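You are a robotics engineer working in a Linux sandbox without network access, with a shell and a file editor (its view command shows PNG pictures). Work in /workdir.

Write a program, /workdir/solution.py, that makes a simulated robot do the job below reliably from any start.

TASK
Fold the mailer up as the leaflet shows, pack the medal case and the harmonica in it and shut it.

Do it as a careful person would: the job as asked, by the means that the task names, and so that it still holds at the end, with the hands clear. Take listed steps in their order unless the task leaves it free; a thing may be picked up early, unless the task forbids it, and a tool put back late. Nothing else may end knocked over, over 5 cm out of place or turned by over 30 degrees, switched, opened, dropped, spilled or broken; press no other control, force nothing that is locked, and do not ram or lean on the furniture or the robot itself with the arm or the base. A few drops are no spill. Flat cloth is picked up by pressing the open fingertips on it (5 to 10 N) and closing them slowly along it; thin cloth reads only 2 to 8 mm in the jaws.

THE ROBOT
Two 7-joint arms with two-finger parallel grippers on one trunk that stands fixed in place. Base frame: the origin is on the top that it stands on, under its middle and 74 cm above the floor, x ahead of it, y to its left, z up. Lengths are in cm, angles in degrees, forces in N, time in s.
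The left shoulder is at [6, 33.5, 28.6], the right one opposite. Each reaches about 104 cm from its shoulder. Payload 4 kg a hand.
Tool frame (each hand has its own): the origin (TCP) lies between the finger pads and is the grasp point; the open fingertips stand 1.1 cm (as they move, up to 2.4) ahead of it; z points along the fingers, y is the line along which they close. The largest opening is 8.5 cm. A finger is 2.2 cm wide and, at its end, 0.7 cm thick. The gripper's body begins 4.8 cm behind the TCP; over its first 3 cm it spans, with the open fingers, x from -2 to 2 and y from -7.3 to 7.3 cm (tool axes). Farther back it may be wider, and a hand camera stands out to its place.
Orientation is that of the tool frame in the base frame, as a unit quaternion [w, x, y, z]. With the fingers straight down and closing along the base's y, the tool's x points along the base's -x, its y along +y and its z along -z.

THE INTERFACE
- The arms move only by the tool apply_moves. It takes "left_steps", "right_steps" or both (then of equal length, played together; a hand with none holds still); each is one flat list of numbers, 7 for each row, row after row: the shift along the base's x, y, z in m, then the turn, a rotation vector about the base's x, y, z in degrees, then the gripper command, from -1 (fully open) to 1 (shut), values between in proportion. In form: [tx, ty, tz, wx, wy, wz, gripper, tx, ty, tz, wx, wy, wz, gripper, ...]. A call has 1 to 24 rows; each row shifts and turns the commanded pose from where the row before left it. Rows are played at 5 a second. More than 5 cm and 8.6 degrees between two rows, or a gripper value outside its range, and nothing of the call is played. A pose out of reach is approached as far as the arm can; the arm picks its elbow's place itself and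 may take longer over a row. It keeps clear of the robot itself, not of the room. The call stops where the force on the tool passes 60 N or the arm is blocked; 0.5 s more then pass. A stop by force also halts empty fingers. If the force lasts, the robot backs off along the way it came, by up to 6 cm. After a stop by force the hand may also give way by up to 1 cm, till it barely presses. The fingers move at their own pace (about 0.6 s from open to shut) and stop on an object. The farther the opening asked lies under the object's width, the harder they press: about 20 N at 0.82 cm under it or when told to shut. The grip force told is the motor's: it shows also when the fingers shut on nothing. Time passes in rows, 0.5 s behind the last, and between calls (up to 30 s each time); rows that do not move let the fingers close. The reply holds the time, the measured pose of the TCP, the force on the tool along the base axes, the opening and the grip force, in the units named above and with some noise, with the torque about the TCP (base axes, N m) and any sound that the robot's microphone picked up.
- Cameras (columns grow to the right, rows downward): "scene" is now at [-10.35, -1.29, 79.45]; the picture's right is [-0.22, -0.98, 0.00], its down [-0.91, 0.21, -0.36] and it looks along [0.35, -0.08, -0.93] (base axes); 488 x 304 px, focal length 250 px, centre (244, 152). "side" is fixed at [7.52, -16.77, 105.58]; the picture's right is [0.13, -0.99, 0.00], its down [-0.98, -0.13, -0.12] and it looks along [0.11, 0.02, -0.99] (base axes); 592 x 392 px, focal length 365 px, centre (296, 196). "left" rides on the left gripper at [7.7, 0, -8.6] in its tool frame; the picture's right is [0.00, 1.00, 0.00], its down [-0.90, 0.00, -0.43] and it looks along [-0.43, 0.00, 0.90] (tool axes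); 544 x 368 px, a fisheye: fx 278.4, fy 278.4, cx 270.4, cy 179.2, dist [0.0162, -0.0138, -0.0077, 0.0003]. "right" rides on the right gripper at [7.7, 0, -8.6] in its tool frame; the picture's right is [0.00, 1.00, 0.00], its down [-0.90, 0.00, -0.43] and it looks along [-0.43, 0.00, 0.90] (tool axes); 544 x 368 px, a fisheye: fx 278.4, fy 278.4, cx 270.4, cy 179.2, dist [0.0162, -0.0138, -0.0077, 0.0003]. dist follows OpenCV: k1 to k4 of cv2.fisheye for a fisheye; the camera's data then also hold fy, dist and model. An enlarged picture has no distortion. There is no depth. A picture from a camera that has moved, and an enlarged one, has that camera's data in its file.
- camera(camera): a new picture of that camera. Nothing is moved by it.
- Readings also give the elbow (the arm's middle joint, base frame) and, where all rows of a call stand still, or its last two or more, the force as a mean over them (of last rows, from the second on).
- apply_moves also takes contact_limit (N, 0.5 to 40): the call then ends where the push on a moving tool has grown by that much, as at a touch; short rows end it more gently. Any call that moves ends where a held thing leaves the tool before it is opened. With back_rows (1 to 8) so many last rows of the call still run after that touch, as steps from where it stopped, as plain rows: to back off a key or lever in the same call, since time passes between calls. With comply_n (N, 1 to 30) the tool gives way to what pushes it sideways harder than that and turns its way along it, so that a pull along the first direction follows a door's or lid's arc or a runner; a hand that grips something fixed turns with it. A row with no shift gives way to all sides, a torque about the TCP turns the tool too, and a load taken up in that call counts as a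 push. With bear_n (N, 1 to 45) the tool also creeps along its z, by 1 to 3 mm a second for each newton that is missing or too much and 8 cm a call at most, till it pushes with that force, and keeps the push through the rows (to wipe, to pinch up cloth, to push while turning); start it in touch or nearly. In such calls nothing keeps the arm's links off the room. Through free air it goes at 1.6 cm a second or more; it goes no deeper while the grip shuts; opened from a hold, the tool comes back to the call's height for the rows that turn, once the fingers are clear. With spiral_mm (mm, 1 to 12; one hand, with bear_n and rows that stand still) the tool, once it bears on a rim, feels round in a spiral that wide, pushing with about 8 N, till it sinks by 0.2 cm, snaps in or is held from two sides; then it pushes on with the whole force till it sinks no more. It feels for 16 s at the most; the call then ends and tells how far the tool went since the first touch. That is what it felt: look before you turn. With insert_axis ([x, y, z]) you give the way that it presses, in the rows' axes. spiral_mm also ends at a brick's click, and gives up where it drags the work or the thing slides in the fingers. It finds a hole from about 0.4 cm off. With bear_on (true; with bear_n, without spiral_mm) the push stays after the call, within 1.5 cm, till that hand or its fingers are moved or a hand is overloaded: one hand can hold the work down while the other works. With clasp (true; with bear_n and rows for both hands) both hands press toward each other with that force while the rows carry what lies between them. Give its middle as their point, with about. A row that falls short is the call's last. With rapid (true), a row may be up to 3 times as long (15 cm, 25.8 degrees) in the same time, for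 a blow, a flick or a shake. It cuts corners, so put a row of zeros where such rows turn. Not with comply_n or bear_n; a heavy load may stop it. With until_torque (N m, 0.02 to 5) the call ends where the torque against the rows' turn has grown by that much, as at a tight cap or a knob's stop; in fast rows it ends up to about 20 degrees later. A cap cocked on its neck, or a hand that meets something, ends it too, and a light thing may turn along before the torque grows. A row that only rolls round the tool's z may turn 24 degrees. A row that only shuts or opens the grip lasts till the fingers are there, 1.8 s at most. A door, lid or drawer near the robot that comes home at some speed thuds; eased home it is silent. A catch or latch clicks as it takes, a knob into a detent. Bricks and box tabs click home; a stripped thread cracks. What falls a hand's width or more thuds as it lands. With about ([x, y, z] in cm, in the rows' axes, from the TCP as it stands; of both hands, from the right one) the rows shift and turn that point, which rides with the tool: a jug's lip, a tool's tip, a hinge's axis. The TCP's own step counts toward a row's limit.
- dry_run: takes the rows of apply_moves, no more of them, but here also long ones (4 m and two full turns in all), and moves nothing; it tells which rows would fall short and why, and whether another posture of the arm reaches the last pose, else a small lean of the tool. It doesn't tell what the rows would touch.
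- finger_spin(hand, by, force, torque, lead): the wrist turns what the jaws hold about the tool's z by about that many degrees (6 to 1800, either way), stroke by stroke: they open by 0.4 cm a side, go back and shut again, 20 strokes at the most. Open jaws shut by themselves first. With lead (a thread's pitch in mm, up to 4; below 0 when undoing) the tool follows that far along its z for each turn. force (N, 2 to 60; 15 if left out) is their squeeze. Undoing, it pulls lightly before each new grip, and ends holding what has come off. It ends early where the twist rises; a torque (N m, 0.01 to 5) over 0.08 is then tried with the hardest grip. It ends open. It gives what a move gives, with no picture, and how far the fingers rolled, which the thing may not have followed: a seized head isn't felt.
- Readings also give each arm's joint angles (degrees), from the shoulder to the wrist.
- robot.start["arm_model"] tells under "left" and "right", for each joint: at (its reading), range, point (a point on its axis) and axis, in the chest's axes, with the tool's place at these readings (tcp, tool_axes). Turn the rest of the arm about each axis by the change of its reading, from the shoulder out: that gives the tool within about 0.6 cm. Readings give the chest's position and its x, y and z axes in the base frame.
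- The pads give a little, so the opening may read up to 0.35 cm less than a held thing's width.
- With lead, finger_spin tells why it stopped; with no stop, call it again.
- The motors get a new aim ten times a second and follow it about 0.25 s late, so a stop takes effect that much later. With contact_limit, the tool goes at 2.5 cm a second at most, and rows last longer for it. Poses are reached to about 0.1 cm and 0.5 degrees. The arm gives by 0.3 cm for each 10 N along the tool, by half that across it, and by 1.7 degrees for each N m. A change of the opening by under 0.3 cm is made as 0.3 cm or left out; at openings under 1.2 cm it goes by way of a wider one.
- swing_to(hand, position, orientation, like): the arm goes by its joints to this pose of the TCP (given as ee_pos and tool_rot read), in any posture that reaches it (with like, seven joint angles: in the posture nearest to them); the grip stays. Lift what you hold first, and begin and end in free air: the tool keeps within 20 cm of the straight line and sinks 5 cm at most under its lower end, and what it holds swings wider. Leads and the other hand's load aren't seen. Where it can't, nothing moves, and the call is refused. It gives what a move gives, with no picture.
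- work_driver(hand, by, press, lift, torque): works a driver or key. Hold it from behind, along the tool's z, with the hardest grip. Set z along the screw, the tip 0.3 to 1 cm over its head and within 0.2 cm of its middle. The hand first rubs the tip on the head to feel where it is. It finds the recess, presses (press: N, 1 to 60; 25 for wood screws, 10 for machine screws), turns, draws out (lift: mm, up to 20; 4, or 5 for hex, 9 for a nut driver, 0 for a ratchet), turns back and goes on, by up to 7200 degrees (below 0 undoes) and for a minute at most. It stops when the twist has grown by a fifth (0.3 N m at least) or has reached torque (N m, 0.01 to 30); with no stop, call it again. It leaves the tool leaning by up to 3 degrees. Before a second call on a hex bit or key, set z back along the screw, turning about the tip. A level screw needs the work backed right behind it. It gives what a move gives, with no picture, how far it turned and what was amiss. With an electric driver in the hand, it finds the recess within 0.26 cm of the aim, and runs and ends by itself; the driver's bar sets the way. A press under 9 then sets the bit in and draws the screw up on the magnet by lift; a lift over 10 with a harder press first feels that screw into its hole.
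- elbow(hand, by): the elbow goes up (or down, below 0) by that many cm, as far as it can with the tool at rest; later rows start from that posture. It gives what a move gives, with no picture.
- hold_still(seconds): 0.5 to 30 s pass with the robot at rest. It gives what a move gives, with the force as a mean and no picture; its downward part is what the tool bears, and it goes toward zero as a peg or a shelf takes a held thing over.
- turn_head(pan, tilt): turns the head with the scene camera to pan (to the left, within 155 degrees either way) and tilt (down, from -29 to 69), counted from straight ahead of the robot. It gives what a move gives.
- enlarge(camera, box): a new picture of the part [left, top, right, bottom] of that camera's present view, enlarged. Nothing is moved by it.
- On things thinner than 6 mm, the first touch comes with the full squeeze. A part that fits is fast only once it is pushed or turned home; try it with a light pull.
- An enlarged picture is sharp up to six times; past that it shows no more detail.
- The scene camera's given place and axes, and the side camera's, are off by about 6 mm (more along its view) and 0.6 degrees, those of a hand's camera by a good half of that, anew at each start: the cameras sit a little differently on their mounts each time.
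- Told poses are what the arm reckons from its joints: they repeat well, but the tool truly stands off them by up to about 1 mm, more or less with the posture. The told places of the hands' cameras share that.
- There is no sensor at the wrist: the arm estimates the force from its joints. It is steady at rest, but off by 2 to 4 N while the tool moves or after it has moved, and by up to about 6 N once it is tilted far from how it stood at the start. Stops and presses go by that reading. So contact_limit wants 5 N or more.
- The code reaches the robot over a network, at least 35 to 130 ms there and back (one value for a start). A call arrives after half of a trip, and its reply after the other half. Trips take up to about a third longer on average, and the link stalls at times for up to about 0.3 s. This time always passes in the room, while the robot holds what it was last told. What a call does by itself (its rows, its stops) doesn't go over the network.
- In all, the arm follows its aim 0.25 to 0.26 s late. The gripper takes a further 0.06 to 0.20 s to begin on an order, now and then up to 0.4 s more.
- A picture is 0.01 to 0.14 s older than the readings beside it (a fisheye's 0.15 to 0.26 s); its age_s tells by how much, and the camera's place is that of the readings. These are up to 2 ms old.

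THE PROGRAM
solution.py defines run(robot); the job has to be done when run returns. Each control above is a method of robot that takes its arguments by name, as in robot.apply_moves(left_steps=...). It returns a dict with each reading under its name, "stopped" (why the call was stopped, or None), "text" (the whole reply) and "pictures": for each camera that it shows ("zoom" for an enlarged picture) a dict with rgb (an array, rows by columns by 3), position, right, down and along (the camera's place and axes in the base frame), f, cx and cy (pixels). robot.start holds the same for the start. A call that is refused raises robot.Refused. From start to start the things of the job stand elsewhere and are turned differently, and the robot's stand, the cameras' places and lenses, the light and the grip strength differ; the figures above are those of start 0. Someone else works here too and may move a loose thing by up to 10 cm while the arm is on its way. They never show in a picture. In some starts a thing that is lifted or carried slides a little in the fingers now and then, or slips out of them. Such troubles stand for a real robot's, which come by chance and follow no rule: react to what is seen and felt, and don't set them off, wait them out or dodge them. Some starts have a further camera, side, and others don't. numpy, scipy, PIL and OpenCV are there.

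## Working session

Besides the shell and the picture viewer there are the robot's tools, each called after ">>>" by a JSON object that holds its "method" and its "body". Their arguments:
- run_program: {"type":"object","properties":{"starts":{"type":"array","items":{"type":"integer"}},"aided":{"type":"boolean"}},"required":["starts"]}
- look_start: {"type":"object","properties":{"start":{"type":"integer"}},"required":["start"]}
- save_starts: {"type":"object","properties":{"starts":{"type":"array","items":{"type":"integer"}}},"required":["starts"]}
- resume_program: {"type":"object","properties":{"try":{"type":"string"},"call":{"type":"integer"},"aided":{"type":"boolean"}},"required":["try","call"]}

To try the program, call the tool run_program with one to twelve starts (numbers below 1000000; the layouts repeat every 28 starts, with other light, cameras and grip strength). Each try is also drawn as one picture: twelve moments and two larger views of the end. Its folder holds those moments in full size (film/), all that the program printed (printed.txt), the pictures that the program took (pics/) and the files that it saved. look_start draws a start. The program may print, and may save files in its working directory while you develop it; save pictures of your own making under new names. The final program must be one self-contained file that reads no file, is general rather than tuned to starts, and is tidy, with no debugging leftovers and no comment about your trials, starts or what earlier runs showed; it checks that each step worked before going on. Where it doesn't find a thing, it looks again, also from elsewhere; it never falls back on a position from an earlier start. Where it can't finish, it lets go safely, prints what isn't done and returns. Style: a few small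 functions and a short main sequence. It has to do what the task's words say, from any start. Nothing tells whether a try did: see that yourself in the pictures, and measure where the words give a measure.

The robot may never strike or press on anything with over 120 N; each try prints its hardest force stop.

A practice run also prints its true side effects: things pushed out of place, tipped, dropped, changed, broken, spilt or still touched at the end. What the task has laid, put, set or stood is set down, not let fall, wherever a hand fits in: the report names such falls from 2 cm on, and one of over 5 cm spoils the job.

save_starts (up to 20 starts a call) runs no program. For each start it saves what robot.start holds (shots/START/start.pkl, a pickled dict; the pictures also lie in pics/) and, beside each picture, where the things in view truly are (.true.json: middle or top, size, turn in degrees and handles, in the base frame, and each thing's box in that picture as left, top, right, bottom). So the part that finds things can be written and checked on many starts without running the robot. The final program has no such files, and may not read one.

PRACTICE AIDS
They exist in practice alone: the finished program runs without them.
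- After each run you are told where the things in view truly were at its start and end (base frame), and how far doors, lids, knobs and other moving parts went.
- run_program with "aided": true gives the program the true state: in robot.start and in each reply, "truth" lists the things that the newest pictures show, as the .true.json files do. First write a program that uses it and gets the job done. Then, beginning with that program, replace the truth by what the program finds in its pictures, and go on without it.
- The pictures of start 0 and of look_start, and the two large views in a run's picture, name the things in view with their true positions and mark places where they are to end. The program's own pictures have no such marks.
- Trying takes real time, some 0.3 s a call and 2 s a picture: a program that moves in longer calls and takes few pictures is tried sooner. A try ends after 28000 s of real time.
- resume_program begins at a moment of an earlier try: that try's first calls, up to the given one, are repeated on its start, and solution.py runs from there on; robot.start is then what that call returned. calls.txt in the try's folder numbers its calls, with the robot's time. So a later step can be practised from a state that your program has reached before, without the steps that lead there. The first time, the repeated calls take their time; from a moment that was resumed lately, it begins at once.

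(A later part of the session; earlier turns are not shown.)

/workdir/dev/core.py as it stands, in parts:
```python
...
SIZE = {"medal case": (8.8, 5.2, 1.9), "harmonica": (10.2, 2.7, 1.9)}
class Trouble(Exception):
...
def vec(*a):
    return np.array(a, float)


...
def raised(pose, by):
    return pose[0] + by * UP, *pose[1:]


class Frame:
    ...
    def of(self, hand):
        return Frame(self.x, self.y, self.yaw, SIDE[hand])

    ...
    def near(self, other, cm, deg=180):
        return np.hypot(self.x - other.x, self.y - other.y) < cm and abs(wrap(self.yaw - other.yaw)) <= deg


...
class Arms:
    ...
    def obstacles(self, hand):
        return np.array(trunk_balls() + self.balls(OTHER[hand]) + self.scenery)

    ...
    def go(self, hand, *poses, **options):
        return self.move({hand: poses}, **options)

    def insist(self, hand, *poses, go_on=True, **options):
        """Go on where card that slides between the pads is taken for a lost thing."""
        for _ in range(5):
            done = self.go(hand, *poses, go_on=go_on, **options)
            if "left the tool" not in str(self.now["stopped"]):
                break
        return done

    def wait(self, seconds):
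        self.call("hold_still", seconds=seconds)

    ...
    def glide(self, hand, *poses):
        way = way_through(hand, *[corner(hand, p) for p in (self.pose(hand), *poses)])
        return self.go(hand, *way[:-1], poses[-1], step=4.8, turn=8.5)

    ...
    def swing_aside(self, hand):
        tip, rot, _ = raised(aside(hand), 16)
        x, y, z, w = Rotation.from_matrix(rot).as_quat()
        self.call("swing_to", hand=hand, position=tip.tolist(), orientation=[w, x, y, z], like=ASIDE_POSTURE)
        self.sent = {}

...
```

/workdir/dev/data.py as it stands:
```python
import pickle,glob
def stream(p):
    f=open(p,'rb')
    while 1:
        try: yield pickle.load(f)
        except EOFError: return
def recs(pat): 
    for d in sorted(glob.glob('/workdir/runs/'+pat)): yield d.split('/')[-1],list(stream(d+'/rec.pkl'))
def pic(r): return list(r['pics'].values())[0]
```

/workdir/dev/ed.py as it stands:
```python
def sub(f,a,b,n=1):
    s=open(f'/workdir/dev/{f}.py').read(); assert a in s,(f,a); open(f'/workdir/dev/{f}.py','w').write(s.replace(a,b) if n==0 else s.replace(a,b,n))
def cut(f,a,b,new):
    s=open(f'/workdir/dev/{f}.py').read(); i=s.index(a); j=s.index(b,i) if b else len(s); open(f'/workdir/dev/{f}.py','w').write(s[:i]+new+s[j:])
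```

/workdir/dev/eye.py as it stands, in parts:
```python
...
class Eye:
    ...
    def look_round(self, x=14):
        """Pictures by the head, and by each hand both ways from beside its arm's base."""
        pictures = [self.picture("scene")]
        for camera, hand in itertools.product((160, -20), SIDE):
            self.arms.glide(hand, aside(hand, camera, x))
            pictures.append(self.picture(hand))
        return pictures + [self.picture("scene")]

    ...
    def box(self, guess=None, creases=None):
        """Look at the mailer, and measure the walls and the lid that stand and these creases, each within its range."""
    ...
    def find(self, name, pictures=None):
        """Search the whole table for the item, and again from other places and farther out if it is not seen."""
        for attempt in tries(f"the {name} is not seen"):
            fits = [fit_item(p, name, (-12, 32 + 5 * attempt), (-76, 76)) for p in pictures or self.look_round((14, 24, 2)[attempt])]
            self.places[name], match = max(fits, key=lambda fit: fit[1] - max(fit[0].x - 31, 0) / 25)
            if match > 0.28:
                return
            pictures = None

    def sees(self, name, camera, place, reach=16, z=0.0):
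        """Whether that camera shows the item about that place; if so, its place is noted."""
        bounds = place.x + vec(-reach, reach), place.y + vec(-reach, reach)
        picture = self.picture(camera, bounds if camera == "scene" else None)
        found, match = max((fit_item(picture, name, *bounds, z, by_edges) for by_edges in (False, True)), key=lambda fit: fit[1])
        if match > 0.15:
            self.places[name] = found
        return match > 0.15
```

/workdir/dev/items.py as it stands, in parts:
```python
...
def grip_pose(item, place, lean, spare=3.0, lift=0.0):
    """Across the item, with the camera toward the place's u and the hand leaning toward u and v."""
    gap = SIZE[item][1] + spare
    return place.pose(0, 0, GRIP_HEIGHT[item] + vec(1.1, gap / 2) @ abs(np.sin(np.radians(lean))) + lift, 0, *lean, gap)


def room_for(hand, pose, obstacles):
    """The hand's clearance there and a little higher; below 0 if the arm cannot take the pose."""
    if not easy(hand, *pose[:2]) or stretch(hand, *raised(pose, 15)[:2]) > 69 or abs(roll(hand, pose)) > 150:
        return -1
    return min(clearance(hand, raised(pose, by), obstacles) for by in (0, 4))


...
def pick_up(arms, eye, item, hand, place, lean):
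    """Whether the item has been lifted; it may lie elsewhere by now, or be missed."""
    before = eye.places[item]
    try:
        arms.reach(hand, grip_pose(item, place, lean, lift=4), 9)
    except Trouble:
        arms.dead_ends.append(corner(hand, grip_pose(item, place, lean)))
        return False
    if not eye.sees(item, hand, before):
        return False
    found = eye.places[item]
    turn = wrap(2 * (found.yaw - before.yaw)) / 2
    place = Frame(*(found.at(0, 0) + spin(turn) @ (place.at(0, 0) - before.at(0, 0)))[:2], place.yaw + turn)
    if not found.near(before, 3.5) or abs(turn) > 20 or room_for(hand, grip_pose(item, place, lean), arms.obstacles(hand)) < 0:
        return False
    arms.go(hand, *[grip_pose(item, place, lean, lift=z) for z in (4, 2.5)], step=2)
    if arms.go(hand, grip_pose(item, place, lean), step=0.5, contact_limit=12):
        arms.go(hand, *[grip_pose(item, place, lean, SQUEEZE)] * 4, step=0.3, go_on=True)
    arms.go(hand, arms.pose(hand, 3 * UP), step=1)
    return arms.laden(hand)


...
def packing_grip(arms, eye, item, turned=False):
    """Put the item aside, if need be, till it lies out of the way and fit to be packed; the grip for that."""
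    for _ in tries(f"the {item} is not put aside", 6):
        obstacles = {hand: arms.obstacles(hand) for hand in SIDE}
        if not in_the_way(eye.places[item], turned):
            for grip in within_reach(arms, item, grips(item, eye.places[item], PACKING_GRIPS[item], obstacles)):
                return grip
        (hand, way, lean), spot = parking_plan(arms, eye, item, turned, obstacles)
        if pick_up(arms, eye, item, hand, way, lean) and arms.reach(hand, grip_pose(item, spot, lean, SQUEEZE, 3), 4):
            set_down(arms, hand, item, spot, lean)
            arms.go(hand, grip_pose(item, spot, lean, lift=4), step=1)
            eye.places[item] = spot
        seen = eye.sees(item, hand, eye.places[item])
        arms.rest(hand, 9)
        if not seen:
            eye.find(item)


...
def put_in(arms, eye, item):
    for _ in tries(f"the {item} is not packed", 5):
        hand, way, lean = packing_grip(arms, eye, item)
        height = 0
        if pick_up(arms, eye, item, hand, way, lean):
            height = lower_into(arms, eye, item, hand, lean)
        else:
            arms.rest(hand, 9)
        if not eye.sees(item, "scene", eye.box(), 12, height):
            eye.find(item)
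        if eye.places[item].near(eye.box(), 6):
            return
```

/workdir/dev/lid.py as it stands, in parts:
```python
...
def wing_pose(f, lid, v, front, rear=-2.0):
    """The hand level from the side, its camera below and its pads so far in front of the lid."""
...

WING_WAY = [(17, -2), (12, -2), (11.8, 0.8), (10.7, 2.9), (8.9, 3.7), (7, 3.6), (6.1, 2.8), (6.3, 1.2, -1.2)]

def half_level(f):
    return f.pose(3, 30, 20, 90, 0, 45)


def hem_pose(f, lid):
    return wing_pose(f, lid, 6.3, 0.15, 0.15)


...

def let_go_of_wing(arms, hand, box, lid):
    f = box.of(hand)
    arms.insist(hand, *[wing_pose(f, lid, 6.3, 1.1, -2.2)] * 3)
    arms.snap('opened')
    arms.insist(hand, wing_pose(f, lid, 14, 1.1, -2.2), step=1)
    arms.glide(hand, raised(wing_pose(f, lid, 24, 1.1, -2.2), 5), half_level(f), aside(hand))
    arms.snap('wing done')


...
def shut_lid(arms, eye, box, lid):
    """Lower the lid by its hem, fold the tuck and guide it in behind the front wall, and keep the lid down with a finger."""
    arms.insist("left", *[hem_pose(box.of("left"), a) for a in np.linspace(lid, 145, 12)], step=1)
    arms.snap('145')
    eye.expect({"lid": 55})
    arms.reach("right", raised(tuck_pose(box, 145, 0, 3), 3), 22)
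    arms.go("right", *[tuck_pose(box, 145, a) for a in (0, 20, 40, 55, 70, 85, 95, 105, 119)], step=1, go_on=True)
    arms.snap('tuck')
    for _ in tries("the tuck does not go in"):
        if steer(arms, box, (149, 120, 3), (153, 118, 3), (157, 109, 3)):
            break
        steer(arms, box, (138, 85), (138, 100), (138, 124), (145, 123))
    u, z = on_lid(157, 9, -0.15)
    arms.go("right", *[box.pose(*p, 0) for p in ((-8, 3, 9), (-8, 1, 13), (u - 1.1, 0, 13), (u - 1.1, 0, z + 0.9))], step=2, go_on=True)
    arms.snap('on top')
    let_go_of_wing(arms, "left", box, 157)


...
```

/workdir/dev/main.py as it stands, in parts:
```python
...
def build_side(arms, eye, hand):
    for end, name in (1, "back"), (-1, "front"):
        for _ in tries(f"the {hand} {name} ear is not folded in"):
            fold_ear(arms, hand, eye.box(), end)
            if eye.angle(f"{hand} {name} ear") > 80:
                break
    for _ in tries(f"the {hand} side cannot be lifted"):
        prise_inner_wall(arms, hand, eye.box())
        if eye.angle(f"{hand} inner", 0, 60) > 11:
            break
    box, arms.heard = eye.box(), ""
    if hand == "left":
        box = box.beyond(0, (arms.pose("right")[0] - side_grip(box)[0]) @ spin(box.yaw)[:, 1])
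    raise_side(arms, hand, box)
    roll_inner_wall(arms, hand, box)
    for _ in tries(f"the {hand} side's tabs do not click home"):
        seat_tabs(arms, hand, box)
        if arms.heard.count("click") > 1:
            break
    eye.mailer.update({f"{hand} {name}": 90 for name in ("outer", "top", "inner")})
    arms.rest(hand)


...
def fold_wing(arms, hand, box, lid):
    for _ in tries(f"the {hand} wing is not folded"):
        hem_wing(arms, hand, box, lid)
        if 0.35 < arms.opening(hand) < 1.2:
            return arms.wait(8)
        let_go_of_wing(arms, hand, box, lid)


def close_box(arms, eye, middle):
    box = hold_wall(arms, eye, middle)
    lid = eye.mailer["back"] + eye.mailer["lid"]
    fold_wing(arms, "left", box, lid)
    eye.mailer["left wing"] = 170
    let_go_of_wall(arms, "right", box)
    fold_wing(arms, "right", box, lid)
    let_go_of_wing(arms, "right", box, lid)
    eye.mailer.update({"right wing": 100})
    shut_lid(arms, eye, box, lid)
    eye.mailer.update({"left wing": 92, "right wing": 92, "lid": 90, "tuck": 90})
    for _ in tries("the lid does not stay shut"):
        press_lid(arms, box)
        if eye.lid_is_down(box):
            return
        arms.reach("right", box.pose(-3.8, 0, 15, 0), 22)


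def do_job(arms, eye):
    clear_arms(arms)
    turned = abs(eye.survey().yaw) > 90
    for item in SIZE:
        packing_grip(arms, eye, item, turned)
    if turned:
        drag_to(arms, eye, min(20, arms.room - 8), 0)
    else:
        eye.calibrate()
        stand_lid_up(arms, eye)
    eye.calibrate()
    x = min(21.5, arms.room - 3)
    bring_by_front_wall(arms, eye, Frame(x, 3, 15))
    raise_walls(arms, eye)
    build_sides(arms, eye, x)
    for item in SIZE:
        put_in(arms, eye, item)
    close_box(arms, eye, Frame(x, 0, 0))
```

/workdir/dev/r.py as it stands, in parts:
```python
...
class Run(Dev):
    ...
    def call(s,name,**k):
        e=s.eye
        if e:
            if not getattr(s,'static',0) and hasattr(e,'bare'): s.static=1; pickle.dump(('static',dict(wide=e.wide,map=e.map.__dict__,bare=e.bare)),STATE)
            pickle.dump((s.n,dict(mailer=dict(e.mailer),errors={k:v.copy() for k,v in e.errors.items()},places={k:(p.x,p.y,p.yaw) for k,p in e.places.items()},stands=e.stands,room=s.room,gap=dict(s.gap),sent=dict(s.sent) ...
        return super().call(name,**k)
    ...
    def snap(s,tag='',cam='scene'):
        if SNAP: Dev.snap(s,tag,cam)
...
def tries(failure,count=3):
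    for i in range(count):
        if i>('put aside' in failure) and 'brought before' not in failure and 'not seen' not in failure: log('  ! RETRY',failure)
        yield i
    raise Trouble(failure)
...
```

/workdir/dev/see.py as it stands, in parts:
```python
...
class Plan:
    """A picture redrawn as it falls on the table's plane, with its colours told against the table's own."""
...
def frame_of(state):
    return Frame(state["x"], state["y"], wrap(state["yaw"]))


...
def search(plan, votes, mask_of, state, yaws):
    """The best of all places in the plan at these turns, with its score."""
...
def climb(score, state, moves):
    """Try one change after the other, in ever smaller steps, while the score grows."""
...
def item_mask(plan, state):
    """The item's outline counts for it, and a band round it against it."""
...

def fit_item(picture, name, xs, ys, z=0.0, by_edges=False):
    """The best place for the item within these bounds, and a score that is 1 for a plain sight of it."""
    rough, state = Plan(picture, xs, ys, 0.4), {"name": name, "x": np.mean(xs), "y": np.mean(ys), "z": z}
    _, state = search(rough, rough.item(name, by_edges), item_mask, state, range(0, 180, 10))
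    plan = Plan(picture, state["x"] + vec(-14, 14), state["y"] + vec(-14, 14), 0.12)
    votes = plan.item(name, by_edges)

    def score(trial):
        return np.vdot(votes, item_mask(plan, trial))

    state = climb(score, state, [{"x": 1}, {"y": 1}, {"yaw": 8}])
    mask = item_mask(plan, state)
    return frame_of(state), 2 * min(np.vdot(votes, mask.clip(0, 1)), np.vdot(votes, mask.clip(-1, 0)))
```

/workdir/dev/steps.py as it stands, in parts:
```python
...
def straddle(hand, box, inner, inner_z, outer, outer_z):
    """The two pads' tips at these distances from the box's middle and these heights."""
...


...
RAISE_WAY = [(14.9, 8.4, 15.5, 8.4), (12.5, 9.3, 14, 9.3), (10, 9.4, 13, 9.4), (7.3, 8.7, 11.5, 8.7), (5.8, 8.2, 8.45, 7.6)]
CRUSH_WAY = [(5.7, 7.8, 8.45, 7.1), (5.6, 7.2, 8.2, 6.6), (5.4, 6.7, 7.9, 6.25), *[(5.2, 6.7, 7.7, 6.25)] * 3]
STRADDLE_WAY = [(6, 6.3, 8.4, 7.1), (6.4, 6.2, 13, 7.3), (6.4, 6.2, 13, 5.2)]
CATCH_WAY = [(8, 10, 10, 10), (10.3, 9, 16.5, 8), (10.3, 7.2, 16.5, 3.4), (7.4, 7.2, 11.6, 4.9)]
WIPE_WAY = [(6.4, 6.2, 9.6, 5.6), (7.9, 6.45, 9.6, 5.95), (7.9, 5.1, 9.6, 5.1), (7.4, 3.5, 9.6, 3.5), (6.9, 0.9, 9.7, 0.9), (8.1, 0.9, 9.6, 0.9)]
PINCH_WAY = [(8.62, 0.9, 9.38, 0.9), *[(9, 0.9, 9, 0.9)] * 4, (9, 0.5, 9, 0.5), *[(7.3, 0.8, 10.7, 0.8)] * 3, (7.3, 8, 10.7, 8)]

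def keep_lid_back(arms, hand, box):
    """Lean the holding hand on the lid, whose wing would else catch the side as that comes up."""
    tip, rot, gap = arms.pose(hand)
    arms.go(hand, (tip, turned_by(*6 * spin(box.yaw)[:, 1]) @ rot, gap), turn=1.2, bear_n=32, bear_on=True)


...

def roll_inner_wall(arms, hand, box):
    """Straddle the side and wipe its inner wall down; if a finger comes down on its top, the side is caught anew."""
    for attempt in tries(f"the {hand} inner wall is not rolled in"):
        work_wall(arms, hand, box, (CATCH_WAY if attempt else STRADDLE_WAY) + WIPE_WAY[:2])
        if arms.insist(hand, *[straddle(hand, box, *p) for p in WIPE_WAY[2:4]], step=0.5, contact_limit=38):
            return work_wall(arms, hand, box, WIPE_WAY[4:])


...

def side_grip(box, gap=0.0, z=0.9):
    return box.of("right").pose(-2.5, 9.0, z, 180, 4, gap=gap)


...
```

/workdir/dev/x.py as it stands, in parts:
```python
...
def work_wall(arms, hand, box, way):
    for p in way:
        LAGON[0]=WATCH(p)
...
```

```bash
cd /workdir; python - <<'E'
exec(open('/workdir/dev/ed.py').read())
# roll
sub('steps','CRUSH_WAY = [(5.7, 7.8, 8.45, 7.1), (5.6, 7.2, 8.2, 6.6), (5.4, 6.7, 7.9, 6.25), *[(5.2, 6.7, 7.7, 6.25)] * 3]',
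 'CRUSH_WAY = [(5.7, 7.8, 8.45, 7.1), (5.7, 7.1, 8.3, 6.6), (6, 6.2, 8.6, 5.9), (5.8, 5.9, 8.4, 5.6), (5.5, 6, 8.1, 5.6), (5.2, 6.4, 7.8, 5.9)]')
sub('steps','STRADDLE_WAY = [(6, 6.3, 8.4, 7.1),','STRADDLE_WAY = [(5.2, 6.6, 7.7, 6.15), (6, 6.3, 8.4, 7.1),')
cut('steps','WIPE_WAY = [','def keep_lid_back','''WIPE_WAY = [(6.4, 6.2, 9.6, 5.6), (7.9, 6.45, 9.6, 5.95), (7.9, 5.1, 9.6, 5.1), (7.4, 3.5, 9.6, 3.5)]
PINCH_WAY = [(6.9, 0.9, 9.7, 0.9), (8.1, 0.9, 9.6, 0.9), (8.62, 0.9, 9.38, 0.9), *[(9, 0.9, 9, 0.9)] * 4, (9, 0.5, 9, 0.5), *[(7.3, 0.8, 10.7, 0.8)] * 3]


''')
cut('steps','def roll_inner_wall','def side_grip','''def roll_inner_wall(arms, hand, box, approach):
    """Straddle the side and wipe its inner wall down; False if a finger comes down on its top."""
    work_wall(arms, hand, box, approach + WIPE_WAY[:2])
    return arms.insist(hand, *[straddle(hand, box, *p) for p in WIPE_WAY[2:]], step=0.5, contact_limit=38)


def seat_tabs(arms, hand, box):
    """Pinch the double wall, which brings its tabs over their slots, and press on its top."""
    work_wall(arms, hand, box, PINCH_WAY + [(7.3, 8, 10.7, 8)])
    arms.go(hand, *[straddle(hand, box, 8.9, z, 8.9, z) for z in (8, 8, 8, 8, 6.9, 6.1, 6.1, 6.1, 8.5)], step=0.4, go_on=True)
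    arms.snap('seated')


''')
cut('main','    roll_inner_wall(arms, hand, box)\n','        if arms.heard.count','''    for attempt in tries(f"the {hand} side's tabs do not click home", 4):
        if roll_inner_wall(arms, hand, box, CATCH_WAY if attempt else STRADDLE_WAY):
            seat_tabs(arms, hand, box)
''')
# wings
sub('lid','(6.1, 2.8), (6.3, 1.2, -1.2)]','(6.1, 2.8), (4.9, 1.2, -1.2)]')
cut('lid','def hem_pose','def let_go_of_wing','''def hem_pose(f, lid, v=6.3):
    return wing_pose(f, lid, v, 0.15, 0.15)


def hem_wing(arms, hand, box, lid):
    """Fold the wing right over and pinch it flat to the lid, so that it springs back only to a little past square."""
    f = box.of(hand)
    arms.swing_aside(hand)
    arms.glide(hand, half_level(f))
    arms.call("elbow", hand=hand, by=40)
    arms.glide(hand, raised(wing_pose(f, lid, 24, -2), 4))
    arms.go(hand, *[wing_pose(f, lid, *p) for p in WING_WAY], step=1)
    arms.insist(hand, *[hem_pose(f, lid, 4.9)] * 4)
    arms.wait(8)
    arms.snap('hem')


def pinch_anew(arms, hand, box, lid, v):
    """Shut on the hem so far from the lid's middle, and again if the springy wing has stopped the fingers early."""
    for _ in range(3):
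        arms.insist(hand, *[wing_pose(box.of(hand), lid, v, 0.9, -0.6)] * 3, step=0.8)
        arms.insist(hand, *[hem_pose(box.of(hand), lid, v)] * 4)
        arms.snap('anew')
        if arms.now[hand + "_gripper_force"] > 14:
            return


''')
sub('lid','''    arms.insist(hand, *[wing_pose(f, lid, 6.3, 1.1, -2.2)] * 3)
''','''    arms.insist(hand, *[wing_pose(f, lid, v, 1.1, -2.2)] * 3)
''')
sub('lid','def let_go_of_wing(arms, hand, box, lid):','def let_go_of_wing(arms, hand, box, lid, v=4.9):')
sub('lid','let_go_of_wing(arms, "left", box, 157)','let_go_of_wing(arms, "left", box, 157, 6.3)')
sub('main','            return arms.wait(8)\n','            return\n')
sub('main','''    eye.mailer["left wing"] = 170
''','''    eye.mailer["left wing"] = 170
    pinch_anew(arms, "left", box, lid, 4.9)
''')
sub('main','''    let_go_of_wing(arms, "right", box, lid)
    eye.mailer.update({"right wing": 100})''','''    pinch_anew(arms, "left", box, lid, 6.3)
    let_go_of_wing(arms, "right", box, lid)
    eye.mailer.update({"right wing": 100})''')
# picks
sub('items','''    if not found.near(before, 3.5) or abs(turn) > 20 or room_for(hand, grip_pose(item, place, lean), arms.obstacles(hand)) < 0:
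''','''    roomy = room_for(hand, grip_pose(item, place, lean), arms.obstacles(hand)) >= 0
    if not found.near(before, 3.5 if roomy else 1.2) or abs(turn) > 20:
''')
sub('items','is not packed", 5)','is not packed", 8)')
sub('items','is not put aside", 6)','is not put aside", 8)')
# find
cut('see','def fit_item','ENDOFFILE','''def fit_item(picture, state, by_edges):
    """The item's place near this one, and a score that is 1 for a plain sight of it."""
    plan = Plan(picture, state["x"] + vec(-14, 14), state["y"] + vec(-14, 14), 0.12)
    votes = plan.item(state["name"], by_edges)

    def score(trial):
        return np.vdot(votes, item_mask(plan, trial))

    state = climb(score, state, [{"x": 1}, {"y": 1}, {"yaw": 8}])
    mask = item_mask(plan, state)
    return frame_of(state), 2 * min(np.vdot(votes, mask.clip(0, 1)), np.vdot(votes, mask.clip(-1, 0)))


def sightings(picture, name, xs, ys, count, z=0.0, by_edges=False):
    """The likeliest few places for the item within these bounds, each with its score."""
    rough, middle = Plan(picture, xs, ys, 0.4), {"name": name, "x": np.mean(xs), "y": np.mean(ys), "z": z}
    votes = rough.item(name, by_edges)
    for _ in range(count):
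        _, state = search(rough, votes, item_mask, middle, range(0, 180, 10))
        votes[item_mask(rough, state) > 0] = -1
        yield fit_item(picture, state, by_edges)
''') if 0 else None
s=open('/workdir/dev/see.py').read(); s=s[:s.index('def fit_item')]+'''def fit_item(picture, state, by_edges):
    """The item's place near this one, and a score that is 1 for a plain sight of it."""
    plan = Plan(picture, state["x"] + vec(-14, 14), state["y"] + vec(-14, 14), 0.12)
    votes = plan.item(state["name"], by_edges)

    def score(trial):
        return np.vdot(votes, item_mask(plan, trial))

    state = climb(score, state, [{"x": 1}, {"y": 1}, {"yaw": 8}])
    mask = item_mask(plan, state)
    return frame_of(state), 2 * min(np.vdot(votes, mask.clip(0, 1)), np.vdot(votes, mask.clip(-1, 0)))


def sightings(picture, name, xs, ys, count, z=0.0, by_edges=False):
    """The likeliest few places for the item within these bounds, each with its score."""
    rough, middle = Plan(picture, xs, ys, 0.4), {"name": name, "x": np.mean(xs), "y": np.mean(ys), "z": z}
    votes = rough.item(name, by_edges)
    for _ in range(count):
        _, state = search(rough, votes, item_mask, middle, range(0, 180, 10))
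        votes[item_mask(rough, state) > 0] = -1
        yield fit_item(picture, state, by_edges)
'''; open('/workdir/dev/see.py','w').write(s)
sub('eye','''            fits = [fit_item(p, name, (-12, 32 + 5 * attempt), (-76, 76)) for p in pictures or self.look_round((14, 24, 2)[attempt])]
''','''            pictures = pictures or self.look_round((14, 24, 2)[attempt])
            fits = [fit for p in pictures for fit in sightings(p, name, (-12, 38 + 4 * attempt), (-76, 76), 3)]
''')
sub('eye','''        found, match = max((fit_item(picture, name, *bounds, z, by_edges) for by_edges in (False, True)), key=lambda fit: fit[1])
''','''        fits = [fit for by_edges in (False, True) for fit in sightings(picture, name, *bounds, 1, z, by_edges)]
        found, match = max(fits, key=lambda fit: fit[1])
''')
sub('main','''    for item in SIZE:
        packing_grip(arms, eye, item, turned)
''','''    if arms.room < 24:
        raise Trouble("the table ends too near the robot to bear the flat blank")
    for item in SIZE:
        packing_grip(arms, eye, item, turned)
''')
sub('main','x = min(21.5, arms.room - 3)','x = min(21.5, arms.room - 7)')
E
cat dev/ed.py; cat > /tmp/f4.py <<'E'
exec(open('/workdir/dev/vt.py').read())
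import glob,os,pickle
ds=[d for d in sorted(glob.glob('/workdir/runs/1[012]*')) if os.path.exists(d+'/rec.pkl') and int(os.path.basename(d)[:3])>=108][int(sys.argv[1])::2]
done=set()
for d in ds:
    f=open(d+'/rec.pkl','rb'); R=[]
    try:
        while f.peek(1):
            r=pickle.load(f)
            if 'mailer' in r and 'look_round' in r['tag']: R.append(r)
    except Exception: pass
    for i in range(0,len(R)-5,6):
        G=R[i:i+6]; out=[]; t0=time.process_time()
        for name in SIZE:
            if name not in G[-1]['T']: continue
            t=G[-1]['T'][name]['centre']
            if t[2]>1.15: continue
            fits=[f for r in G for f in sightings(pic(r),name,(-12,38),(-76,76),3)]
            key=lambda fit: fit[1]-max(fit[0].x-31,0)/25
            good=[key(f) for f in fits if np.hypot(f[0].x-t[0],f[0].y-t[1])<3]; bad=max((f for f in fits if np.hypot(f[0].x-t[0],f[0].y-t[1])>=5),key=key)
            g=max(good+[-9])
            if g-key(bad)<.25 or g<.4: out.append(f'{name[:4]} {g:.2f} vs {key(bad):.2f}@({bad[0].x:.0f},{bad[0].y:.0f})')
        print(os.path.basename(d),int(d.split('start')[1])%28,i,f'{time.process_time()-t0:.0f}s',*out,flush=True)
E
(timeout 400 python /tmp/f4.py 0 > /tmp/o0 2>&1 & timeout 400 python /tmp/f4.py 1 > /tmp/o1 2>&1; wait); cat /tmp/o0 /tmp/o1 | wc -l; cat /tmp/o0 /tmp/o1 | awk 'NF>4' ; head -3 /tmp/o0
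```

```text
def sub(f,a,b,n=1):
    s=open(f'/workdir/dev/{f}.py').read(); assert a in s,(f,a); open(f'/workdir/dev/{f}.py','w').write(s.replace(a,b) if n==0 else s.replace(a,b,n))
def cut(f,a,b,new):
    s=open(f'/workdir/dev/{f}.py').read(); i=s.index(a); j=s.index(b,i) if b else len(s); open(f'/workdir/dev/{f}.py','w').write(s[:i]+new+s[j:])
61
108_start22 22 0 10s meda -9.00 vs 0.75@(14,-18)
109_start0 0 0 11s meda 0.05 vs 0.79@(20,-32)
112_start69 13 0 10s meda 0.63 vs 0.77@(17,8) harm -9.00 vs 0.80@(18,-38)
112_start75 19 0 11s meda 0.78 vs 0.83@(17,-39)
117_start101 17 0 10s harm 0.35 vs -0.03@(7,-35)
117_start91 7 0 10s meda 0.71 vs 0.48@(7,-73)
109_start9 9 0 9s meda 0.72 vs 0.78@(18,29)
112_start76 20 0 11s meda 0.66 vs 0.77@(6,-18) harm 0.73 vs 0.50@(-12,40)
112_start76 20 12 10s harm 0.73 vs 0.50@(-12,40)
112_start76 20 18 12s harm 0.71 vs 0.47@(-12,40)
112_start76 20 24 11s harm 0.73 vs 0.49@(-12,40)
112_start83 27 0 11s meda 0.82 vs 0.84@(4,-19) harm 0.44 vs 0.21@(10,30)
117_start76 20 0 11s harm 0.72 vs 0.48@(-12,40)
117_start76 20 6 10s harm 0.45 vs 0.49@(-12,40)
117_start88 4 0 10s harm 0.36 vs -0.03@(37,-39)
117_start92 8 0 11s harm -9.00 vs 0.13@(17,40)
108_start22 22 0 10s meda -9.00 vs 0.75@(14,-18)
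109_start0 0 0 11s meda 0.05 vs 0.79@(20,-32)
109_start0 0 6 12s
```

```bash
cd /workdir; wc -l dev/*.py; cat dev/mk; cat dev/core.py dev/model.py
```

```text
    11 dev/cam.py
   318 dev/core.py
     9 dev/data.py
    20 dev/e1.py
    45 dev/e10.py
    19 dev/e11.py
    20 dev/e2.py
    32 dev/e3.py
    47 dev/e4.py
    31 dev/e5.py
    18 dev/e6.py
    41 dev/e7.py
    20 dev/e8.py
    36 dev/e9.py
     4 dev/ed.py
   140 dev/eye.py
    25 dev/eye0.py
    18 dev/fin.py
    48 dev/geo.py
    47 dev/h.py
    20 dev/ip.py
    11 dev/it.py
   142 dev/items.py
    28 dev/kin.py
    97 dev/lid.py
   177 dev/main.py
    53 dev/model.py
    17 dev/ortho.py
    21 dev/pk.py
    82 dev/r.py
   207 dev/see.py
   279 dev/steps.py
    15 dev/sv.py
    21 dev/t.py
    27 dev/vt.py
    28 dev/x.py
    92 dev/xlib.py
    21 dev/xp.py
    17 dev/y.py
    11 dev/z.py
  2315 total
#!/bin/sh
cd /workdir/dev; f=""; for a in "$@"; do f="$f $a.py"; done; cat core.py h.py $f > /workdir/solution.py
import itertools

import cv2
import numpy as np
from scipy import ndimage
from scipy.spatial.distance import cdist
from scipy.spatial.transform import Rotation

SIDE = {"left": 1, "right": -1}
OTHER = {"left": "right", "right": "left"}
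UP = np.array([0.0, 0.0, 1.0])
OPEN, OVER_LID = 8.5, 26
ASIDE_POSTURE = [-73, 8, 5, 99, 0, 73, 98]
HALF_U, WALL, LID, TUCK, LONG, CARD = 5.65, 6.27, 10.96, 5.66, 22.9, 0.3
SIZE = {"medal case": (8.8, 5.2, 1.9), "harmonica": (10.2, 2.7, 1.9)}


class Trouble(Exception):
    pass


def tries(failure, count=3):
    """For a loop that breaks off once its step has worked."""
    yield from range(count)
    raise Trouble(failure)


def vec(*a):
    return np.array(a, float)


def turned_by(*degrees):
    return cv2.Rodrigues(np.radians(vec(*degrees)))[0]


def spin(deg):
    return turned_by(0, 0, deg)


def polar(r, deg):
    return r * np.cos(np.radians(deg)), r * np.sin(np.radians(deg))


def wrap(deg):
    return (deg + 180) % 360 - 180


def azimuth(way):
    return np.degrees(np.arctan2(way[1], way[0]))


def aim(camera, lean_x=0.0, lean_y=0.0):
    """Fingers down, the camera toward that azimuth, the wrist leaning toward x and y."""
    return turned_by(-lean_y, lean_x, 0) @ spin(camera) * (1, -1, -1)


def tips_ahead(gap):
    return 2.4 - 5.715 * (1 - np.sqrt(1 - ((max(gap, 0) / 2 - 0.62) / 5.715) ** 2))


def shoulder(hand):
    return vec(6, 33.5 * SIDE[hand], 28.6)


def bearing(hand, tip):
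    return azimuth(tip - shoulder(hand))


def roll(hand, pose):
    """The camera's azimuth, counted from straight away from the shoulder; the wrist's range ends near 180."""
    tip, rot, _ = pose
    return wrap(azimuth((rot[0, 0] - rot[1, 1], rot[1, 0] + rot[0, 1])) - bearing(hand, tip))


def stretch(hand, tip, rot):
    return np.linalg.norm(tip - 33.0 * rot[:, 2] - shoulder(hand))


def easy(hand, tip, rot):
    """Whether the elbow need neither fold too tightly nor pass over the shoulder."""
    return stretch(hand, tip, rot) > 26.5 and stretch(hand, tip - 42 * UP, rot) > 37


def unfolded(hand, pose, yaw=0.0, least=0):
    """The pose, tipped toward that azimuth just so far that the arm takes it easily."""
    tip, rot, gap = pose
    axis = np.cross(spin(yaw)[:, 0], rot[:, 2])
    for deg in range(least, 40):
        tipped = turned_by(*deg * axis / np.linalg.norm(axis)) @ rot
        if easy(hand, tip, tipped):
            break
    return tip + UP * 1.1 * abs(tipped[2, 0]), tipped, gap


def raised(pose, by):
    return pose[0] + by * UP, *pose[1:]


class Frame:
    """A place on the table; side -1 mirrors it, so that one path serves both hands."""

    def __init__(self, x, y, yaw, side=1):
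        self.x, self.y, self.yaw, self.side = float(x), float(y), float(yaw), side

    def of(self, hand):
        return Frame(self.x, self.y, self.yaw, SIDE[hand])

    def at(self, u, v, z=0.0):
        return vec(self.x, self.y, 0) + spin(self.yaw) @ vec(u, v * self.side, z)

    def beyond(self, u, v, turn=0.0):
        return Frame(*self.at(u, v)[:2], wrap(self.yaw + turn * self.side), self.side)

    def pose(self, u, v, z, camera, lean_u=0.0, lean_v=0.0, gap=0.0):
        return self.at(u, v, z), spin(self.yaw) @ aim(camera * self.side, lean_u, lean_v * self.side), gap

    def near(self, other, cm, deg=180):
        return np.hypot(self.x - other.x, self.y - other.y) < cm and abs(wrap(self.yaw - other.yaw)) <= deg


def aside(hand, camera=-20, x=14):
    return Frame(0, 0, 0).of(hand).pose(x, 68, 22, camera)


def chain(a, b, radius, count=9):
    """Balls in a row, each as its middle and its radius."""
    return [(*middle, radius) for middle in np.linspace(a, b, count)]


def trunk_balls():
    balls = chain((0, 0, 0), (0, 0, 11), 5.2) + chain((-4, 0, 12), (-4, 0, 60), 3.5, 16)
    for hand in SIDE:
        balls += chain(shoulder(hand) * (1, 1, 0), shoulder(hand), 4.8) + [(*shoulder(hand), 8.5)]
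    return balls


def hand_balls(pose, laden=False):
    """Balls that cover the hand and what it carries; the first is the wrist."""
    tip, rot, gap = pose
    pairs = [(0, gap / 2 + 0.3, 2.2, 1.2), (0, gap / 2 + 1.5, 5, 1.8), (0, 5.2, 8.7, 2.1), (5, 2.5, 19, 2.4)]
    singles = [(0, 0, 33, 4.6), (0, 0, 25, 4.6), (0, 0, 17, 4.3), (0, 0, 10, 3.8), (7.5, 0, 12.4, 2.6), (-3.2, 0, 12.4, 2.6)]
    balls = np.array(singles + pairs + [(x, -y, back, r) for x, y, back, r in pairs] + chain((-4, 0, 0.5), (4, 0, 0.5), 1.9, 3 * laden))
    return np.column_stack([tip + balls[:, :3] * (1, 1, -1) @ rot.T, balls[:, 3]])


def clearance(hand, pose, obstacles, laden=False):
    """How far the hand and the forearm stay from the table and from these balls."""
    balls = hand_balls(pose, laden)
    wrist = balls[0, :3] + 15 * UP
    balls = np.vstack([balls, chain(wrist, 0.4 * wrist + 0.6 * (shoulder(hand) + 15 * UP), 5, 4)])
    gaps = cdist(balls[:, :3], obstacles[:, :3]) - balls[:, 3:] - obstacles[:, 3]
    return min(gaps.min(), (balls[:, 2] - balls[:, 3])[balls[:, 3] > 2].min())


def corner(hand, pose):
    """The pose as seven numbers that can be blended: place, roll, lean toward x and y, and opening."""
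    back = -pose[1][:, 2]
    lean = polar(np.degrees(np.arccos(min(back[2], 1))), azimuth(back))
    return vec(*pose[0], roll(hand, pose), *lean, pose[2])


def way_through(hand, *corners):
    """Short steps through free air, each tipped away from the shoulder where it must be."""
    poses = []
    for a, b in zip(corners, corners[1:]):
        count = int(max(np.linalg.norm((b - a)[:3]) / 4, np.linalg.norm((b - a)[3:6]) / 7.5)) + 1
        poses += [(c[:3], aim(bearing(hand, c[:3]) + c[3], c[4], c[5]), c[6]) for c in np.linspace(a, b, count + 1)[1:]]
    return [p if easy(hand, *p[:2]) else unfolded(hand, p, bearing(hand, p[0])) for p in poses]


def route(hand, start, goal, height, slant, bend):
    """Legs that lead up to that height (along the fingers, with slant), round the arm's base and the post, and down."""
    first, last = (corner(hand, (tip + max(height - tip[2], 0) * (-rot[:, 2] if slant else UP), rot, gap)) for tip, rot, gap in (start, goal))
    low, high = sorted((float(first[1]), float(last[1])))
    bends = [(bend[0], bend[1] * SIDE[hand])] * (low < 36 * SIDE[hand] < high) + [(min(bend[0], 23), 0)] * (low < -8 and high > 8)
    bends = sorted(bends, key=lambda place: abs(place[1] - first[1])) or [(first + last)[:2] / 2]
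    rolls = np.linspace(first[3], last[3], len(bends) + 2)[1:]
    middles = [vec(*place, height if len(bends) > 1 else min(first[2], last[2]), turn, 0, 0, last[6]) for place, turn in zip(bends, rolls)]
    legs = [way_through(hand, corner(hand, start), first, middles[0])] + [way_through(hand, a, b) for a, b in zip(middles, middles[1:])]
    return legs + [way_through(hand, middles[-1], last, corner(hand, goal))[:-1] + [goal]]


class Arms:
    """Moves the hands along lists of poses: (middle of the fingertips, orientation, opening)."""

    def __init__(self, robot):
        self.robot, self.now = robot, robot.start
        self.gap = {h: robot.start[h + "_finger_gap"] for h in SIDE}
        self.sent, self.heard = {}, ""
        self.scenery, self.dead_ends, self.room = [], [], 30

    def call(self, name, **args):
        reply = getattr(self.robot, name)(**args)
        if "left_ee_pos" in reply:
            self.now = reply
        self.heard += reply["text"]
        return reply

    def tcp(self, hand):
        w, x, y, z = self.now[hand + "_tool_rot"]
        return vec(*self.now[hand + "_ee_pos"]), Rotation.from_quat([x, y, z, w]).as_matrix()

    def pose(self, hand, shift=(0, 0, 0), gap=None):
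        place, rot = self.tcp(hand)
        gap = self.gap[hand] if gap is None else gap
        return place + tips_ahead(gap) * rot[:, 2] + shift, rot, gap

    def opening(self, hand):
        return self.now[hand + "_finger_gap"]

    def laden(self, hand):
        return self.opening(hand) > max(1.8, self.gap[hand] + 0.6)

    def balls(self, hand):
        own, elbow = hand_balls(self.pose(hand, gap=self.opening(hand))), self.now[hand + "_elbow"]
        return [*own, *chain(own[0, :3], elbow, 5), *chain(elbow, shoulder(hand), 6)]

    def obstacles(self, hand):
        return np.array(trunk_balls() + self.balls(OTHER[hand]) + self.scenery)

    def rows(self, paths, step, turn, go_on):
        last = {h: self.sent[h] if go_on and h in self.sent else self.tcp(h) for h in paths}
        gaps, rows = dict(self.gap), {h: [] for h in paths}
        for poses in zip(*paths.values()):
            legs = {}
            for hand, (tip, rot, gap) in zip(paths, poses):
                place = tip - tips_ahead(gap) * rot[:, 2]
                legs[hand] = (place - last[hand][0], Rotation.from_matrix(rot @ last[hand][1].T).as_rotvec(degrees=True), gap)
                last[hand] = place, rot
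            n = int(max(max(np.linalg.norm(d) / step, np.linalg.norm(w) / turn) for d, w, _ in legs.values())) + 1
            for hand, (d, w, gap) in legs.items():
                grips = np.clip(1 - 2 * np.linspace(gaps[hand], gap, n + 1)[1:] / OPEN, -1, 1)
                rows[hand] += [[*d / n / 100, *w / n, g] for g in grips]
                gaps[hand] = gap
        return rows, last

    def move(self, paths, step=3.5, turn=8.0, go_on=False, **options):
        """True if the whole way was gone. With go_on it starts from the last aim, not from where the hand was pushed."""
        rows, last = self.rows(paths, step, turn, go_on)
        self.sent = {}
        for first in range(0, len(next(iter(rows.values()))), 24):
            part = {h: r[first:first + 24] for h, r in rows.items()}
            reply = self.call("apply_moves", **{h + "_steps": np.ravel(r).tolist() for h, r in part.items()}, **options)
            self.gap.update({h: OPEN * (1 - r[-1][6]) / 2 for h, r in part.items()})
            if reply["stopped"] or "out of reach" in reply["text"]:
                return False
        if "bear_n" not in options:
            self.sent = last
        return True

    def go(self, hand, *poses, **options):
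        return self.move({hand: poses}, **options)

    def insist(self, hand, *poses, go_on=True, **options):
        """Go on where card that slides between the pads is taken for a lost thing."""
        for _ in range(5):
            done = self.go(hand, *poses, go_on=go_on, **options)
            if "left the tool" not in str(self.now["stopped"]):
                break
        return done

    def wait(self, seconds):
        self.call("hold_still", seconds=seconds)

    def press(self, hand, force):
        self.go(hand, *[self.pose(hand)] * 6, bear_n=force, bear_on=True)

    def glide(self, hand, *poses):
        way = way_through(hand, *[corner(hand, p) for p in (self.pose(hand), *poses)])
        return self.go(hand, *way[:-1], poses[-1], step=4.8, turn=8.5)

    def best_route(self, hand, pose, height):
        """The least crowded of the routes that cross at that height or higher."""
        obstacles, laden, best = self.obstacles(hand), self.laden(hand), (np.inf, None)
        bends = (min(24, self.room - 3) if laden else 24, 38), (29, 38), (25, 25)
        for rank, (higher, slant, bend) in enumerate(itertools.product((0, 6, 13), (False, True), bends)):
            if rank / 10 < best[0]:
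                legs = route(hand, self.pose(hand), pose, height + higher, slant, bend)
                cost = rank / 10 + sum(max(0, 2 - clearance(hand, p, obstacles, laden)) ** 2 for leg in legs for p in leg)
                best = min(best, (cost, legs), key=lambda choice: choice[0])
        return best[1]

    def can_reach(self, hand, pose):
        if any(np.linalg.norm(corner(hand, pose) - tried) < 15 for tried in self.dead_ends):
            return False
        way = [p for leg in self.best_route(hand, raised(pose, 4), 9) for p in leg]
        rows, _ = self.rows({hand: way[::-len(way) // 22][::-1] + [pose]}, 400, 720, False)
        return "would fall short: row" not in self.call("dry_run", **{hand + "_steps": np.ravel(rows[hand]).tolist()})["text"]

    def reach(self, hand, pose, height):
        """Go to the pose through free air, higher up if that fails; False if the hand has lost its load."""
        laden = self.laden(hand)
        for attempt in tries(f"the way of the {hand} hand is blocked"):
            legs = self.best_route(hand, pose, height + 7 * attempt)
            for leg in legs:
                if not self.go(hand, *leg, step=4.8, turn=8.5) or leg is legs[-1]:
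                    break
                self.call("elbow", hand=hand, by=40)
            if laden:
                self.wait(0.5)
            if laden > self.laden(hand) or np.linalg.norm(self.pose(hand)[0] - pose[0]) < 1.2:
                return laden <= self.laden(hand)

    def swing_aside(self, hand):
        tip, rot, _ = raised(aside(hand), 16)
        x, y, z, w = Rotation.from_matrix(rot).as_quat()
        self.call("swing_to", hand=hand, position=tip.tolist(), orientation=[w, x, y, z], like=ASIDE_POSTURE)
        self.sent = {}

    def lift(self, hand, by=1.5):
        self.insist(hand, self.pose(hand, by * UP), go_on=False)

    def rest(self, hand, height=12):
        self.reach(hand, (*aside(hand)[:2], self.gap[hand]), height)

    def hold(self, hand, pose, height, force=30):
        self.reach(hand, raised(pose, 0.5), height)
        self.press(hand, force)


def mirrored(half):
    return [*half, *[(u, -v) for u, v in half[::-1]]]


def blank():
    """Each panel's parent, crease (a point on it and the way that the panel lies from it) and outline, all laid flat."""
    panels = {
        "floor": (None, (0, 0), (1, 0), mirrored([(-5.65, 9.33), (5.65, 9.33)])),
        "front": ("floor", (-5.65, 0), (-1, 0), mirrored([(-5.65, 9), (-11.92, 9)])),
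        "back": ("floor", (5.65, 0), (1, 0), mirrored([(5.65, 9), (11.93, 9)])),
        "lid": ("back", (11.93, 0), (1, 0), mirrored([(11.93, 8.3), (22.89, 8.3)])),
        "tuck": ("lid", (22.89, 0), (1, 0), mirrored([(22.89, 7.7), (26.8, 7.5), (27.95, 6.95), (28.5, 5.7)])),
    }
    ear = [(6, 9), (6, 14.1), (10.2, 14.1), (11.6, 11.7), (11.6, 9)]
    sides = {
        "front ear": ("front", 9, [(-u, v) for u, v in ear]),
        "back ear": ("back", 9, ear),
        "outer": ("floor", 9.33, [(-5.65, 9.33), (-5.65, 15.63), (5.65, 15.63), (5.65, 9.33)]),
        "top": ("outer", 15.63, [(-5.5, 15.63), (-5.5, 16.31), (5.5, 16.31), (5.5, 15.63)]),
        "inner": ("top", 16.31, [(-5.35, 16.31), (-4.95, 22.3), (4.95, 22.3), (5.35, 16.31)]),
        "wing": ("lid", 8.2, [(12, 8.2), (12.7, 10.1), (14.2, 11.8), (16.8, 13.45), (20.2, 13.45), (22.1, 8.2)]),
    }
    for side, sign in SIDE.items():
        for name, (parent, crease, outline) in sides.items():
            parent = parent if parent in panels else f"{side} {parent}"
            panels[f"{side} {name}"] = parent, (0, sign * crease), (0, sign), [(u, sign * v) for u, v in outline]
    return panels


PANELS = blank()
RIMS = {"front": [1], "tuck": [3], **{f"{side} {end} ear": [2, 3] for side in SIDE for end in ("front", "back")}}


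def folded(box, angles):
    """The corners and the normal of every panel in the base frame, with the creases at these angles."""
    placed, panels = {None: (spin(box.yaw), box.at(0, 0, CARD / 2))}, {}
    for name, (parent, point, way, outline) in PANELS.items():
        turn = turned_by(*angles.get(name, 0) * vec(way[1], -way[0], 0))
        rot, place = placed[parent]
        rot, place = placed[name] = rot @ turn, place + rot @ (vec(*point, 0) - turn @ vec(*point, 0))
        panels[name] = np.array(outline) @ rot[:, :2].T + place, rot[:, 2]
    return panels


def mailer_balls(state):
    """Small balls along the edges of the mailer's panels and across them."""
    balls = []
    for corners, _ in folded(frame_of(state), state).values():
        if corners[:, 2].max() > 1:
            balls += [ball for a, b in itertools.combinations(corners, 2) for ball in chain(a, b, 0.3, int(np.linalg.norm(a - b) / 2.5) + 2)]
    return balls
```

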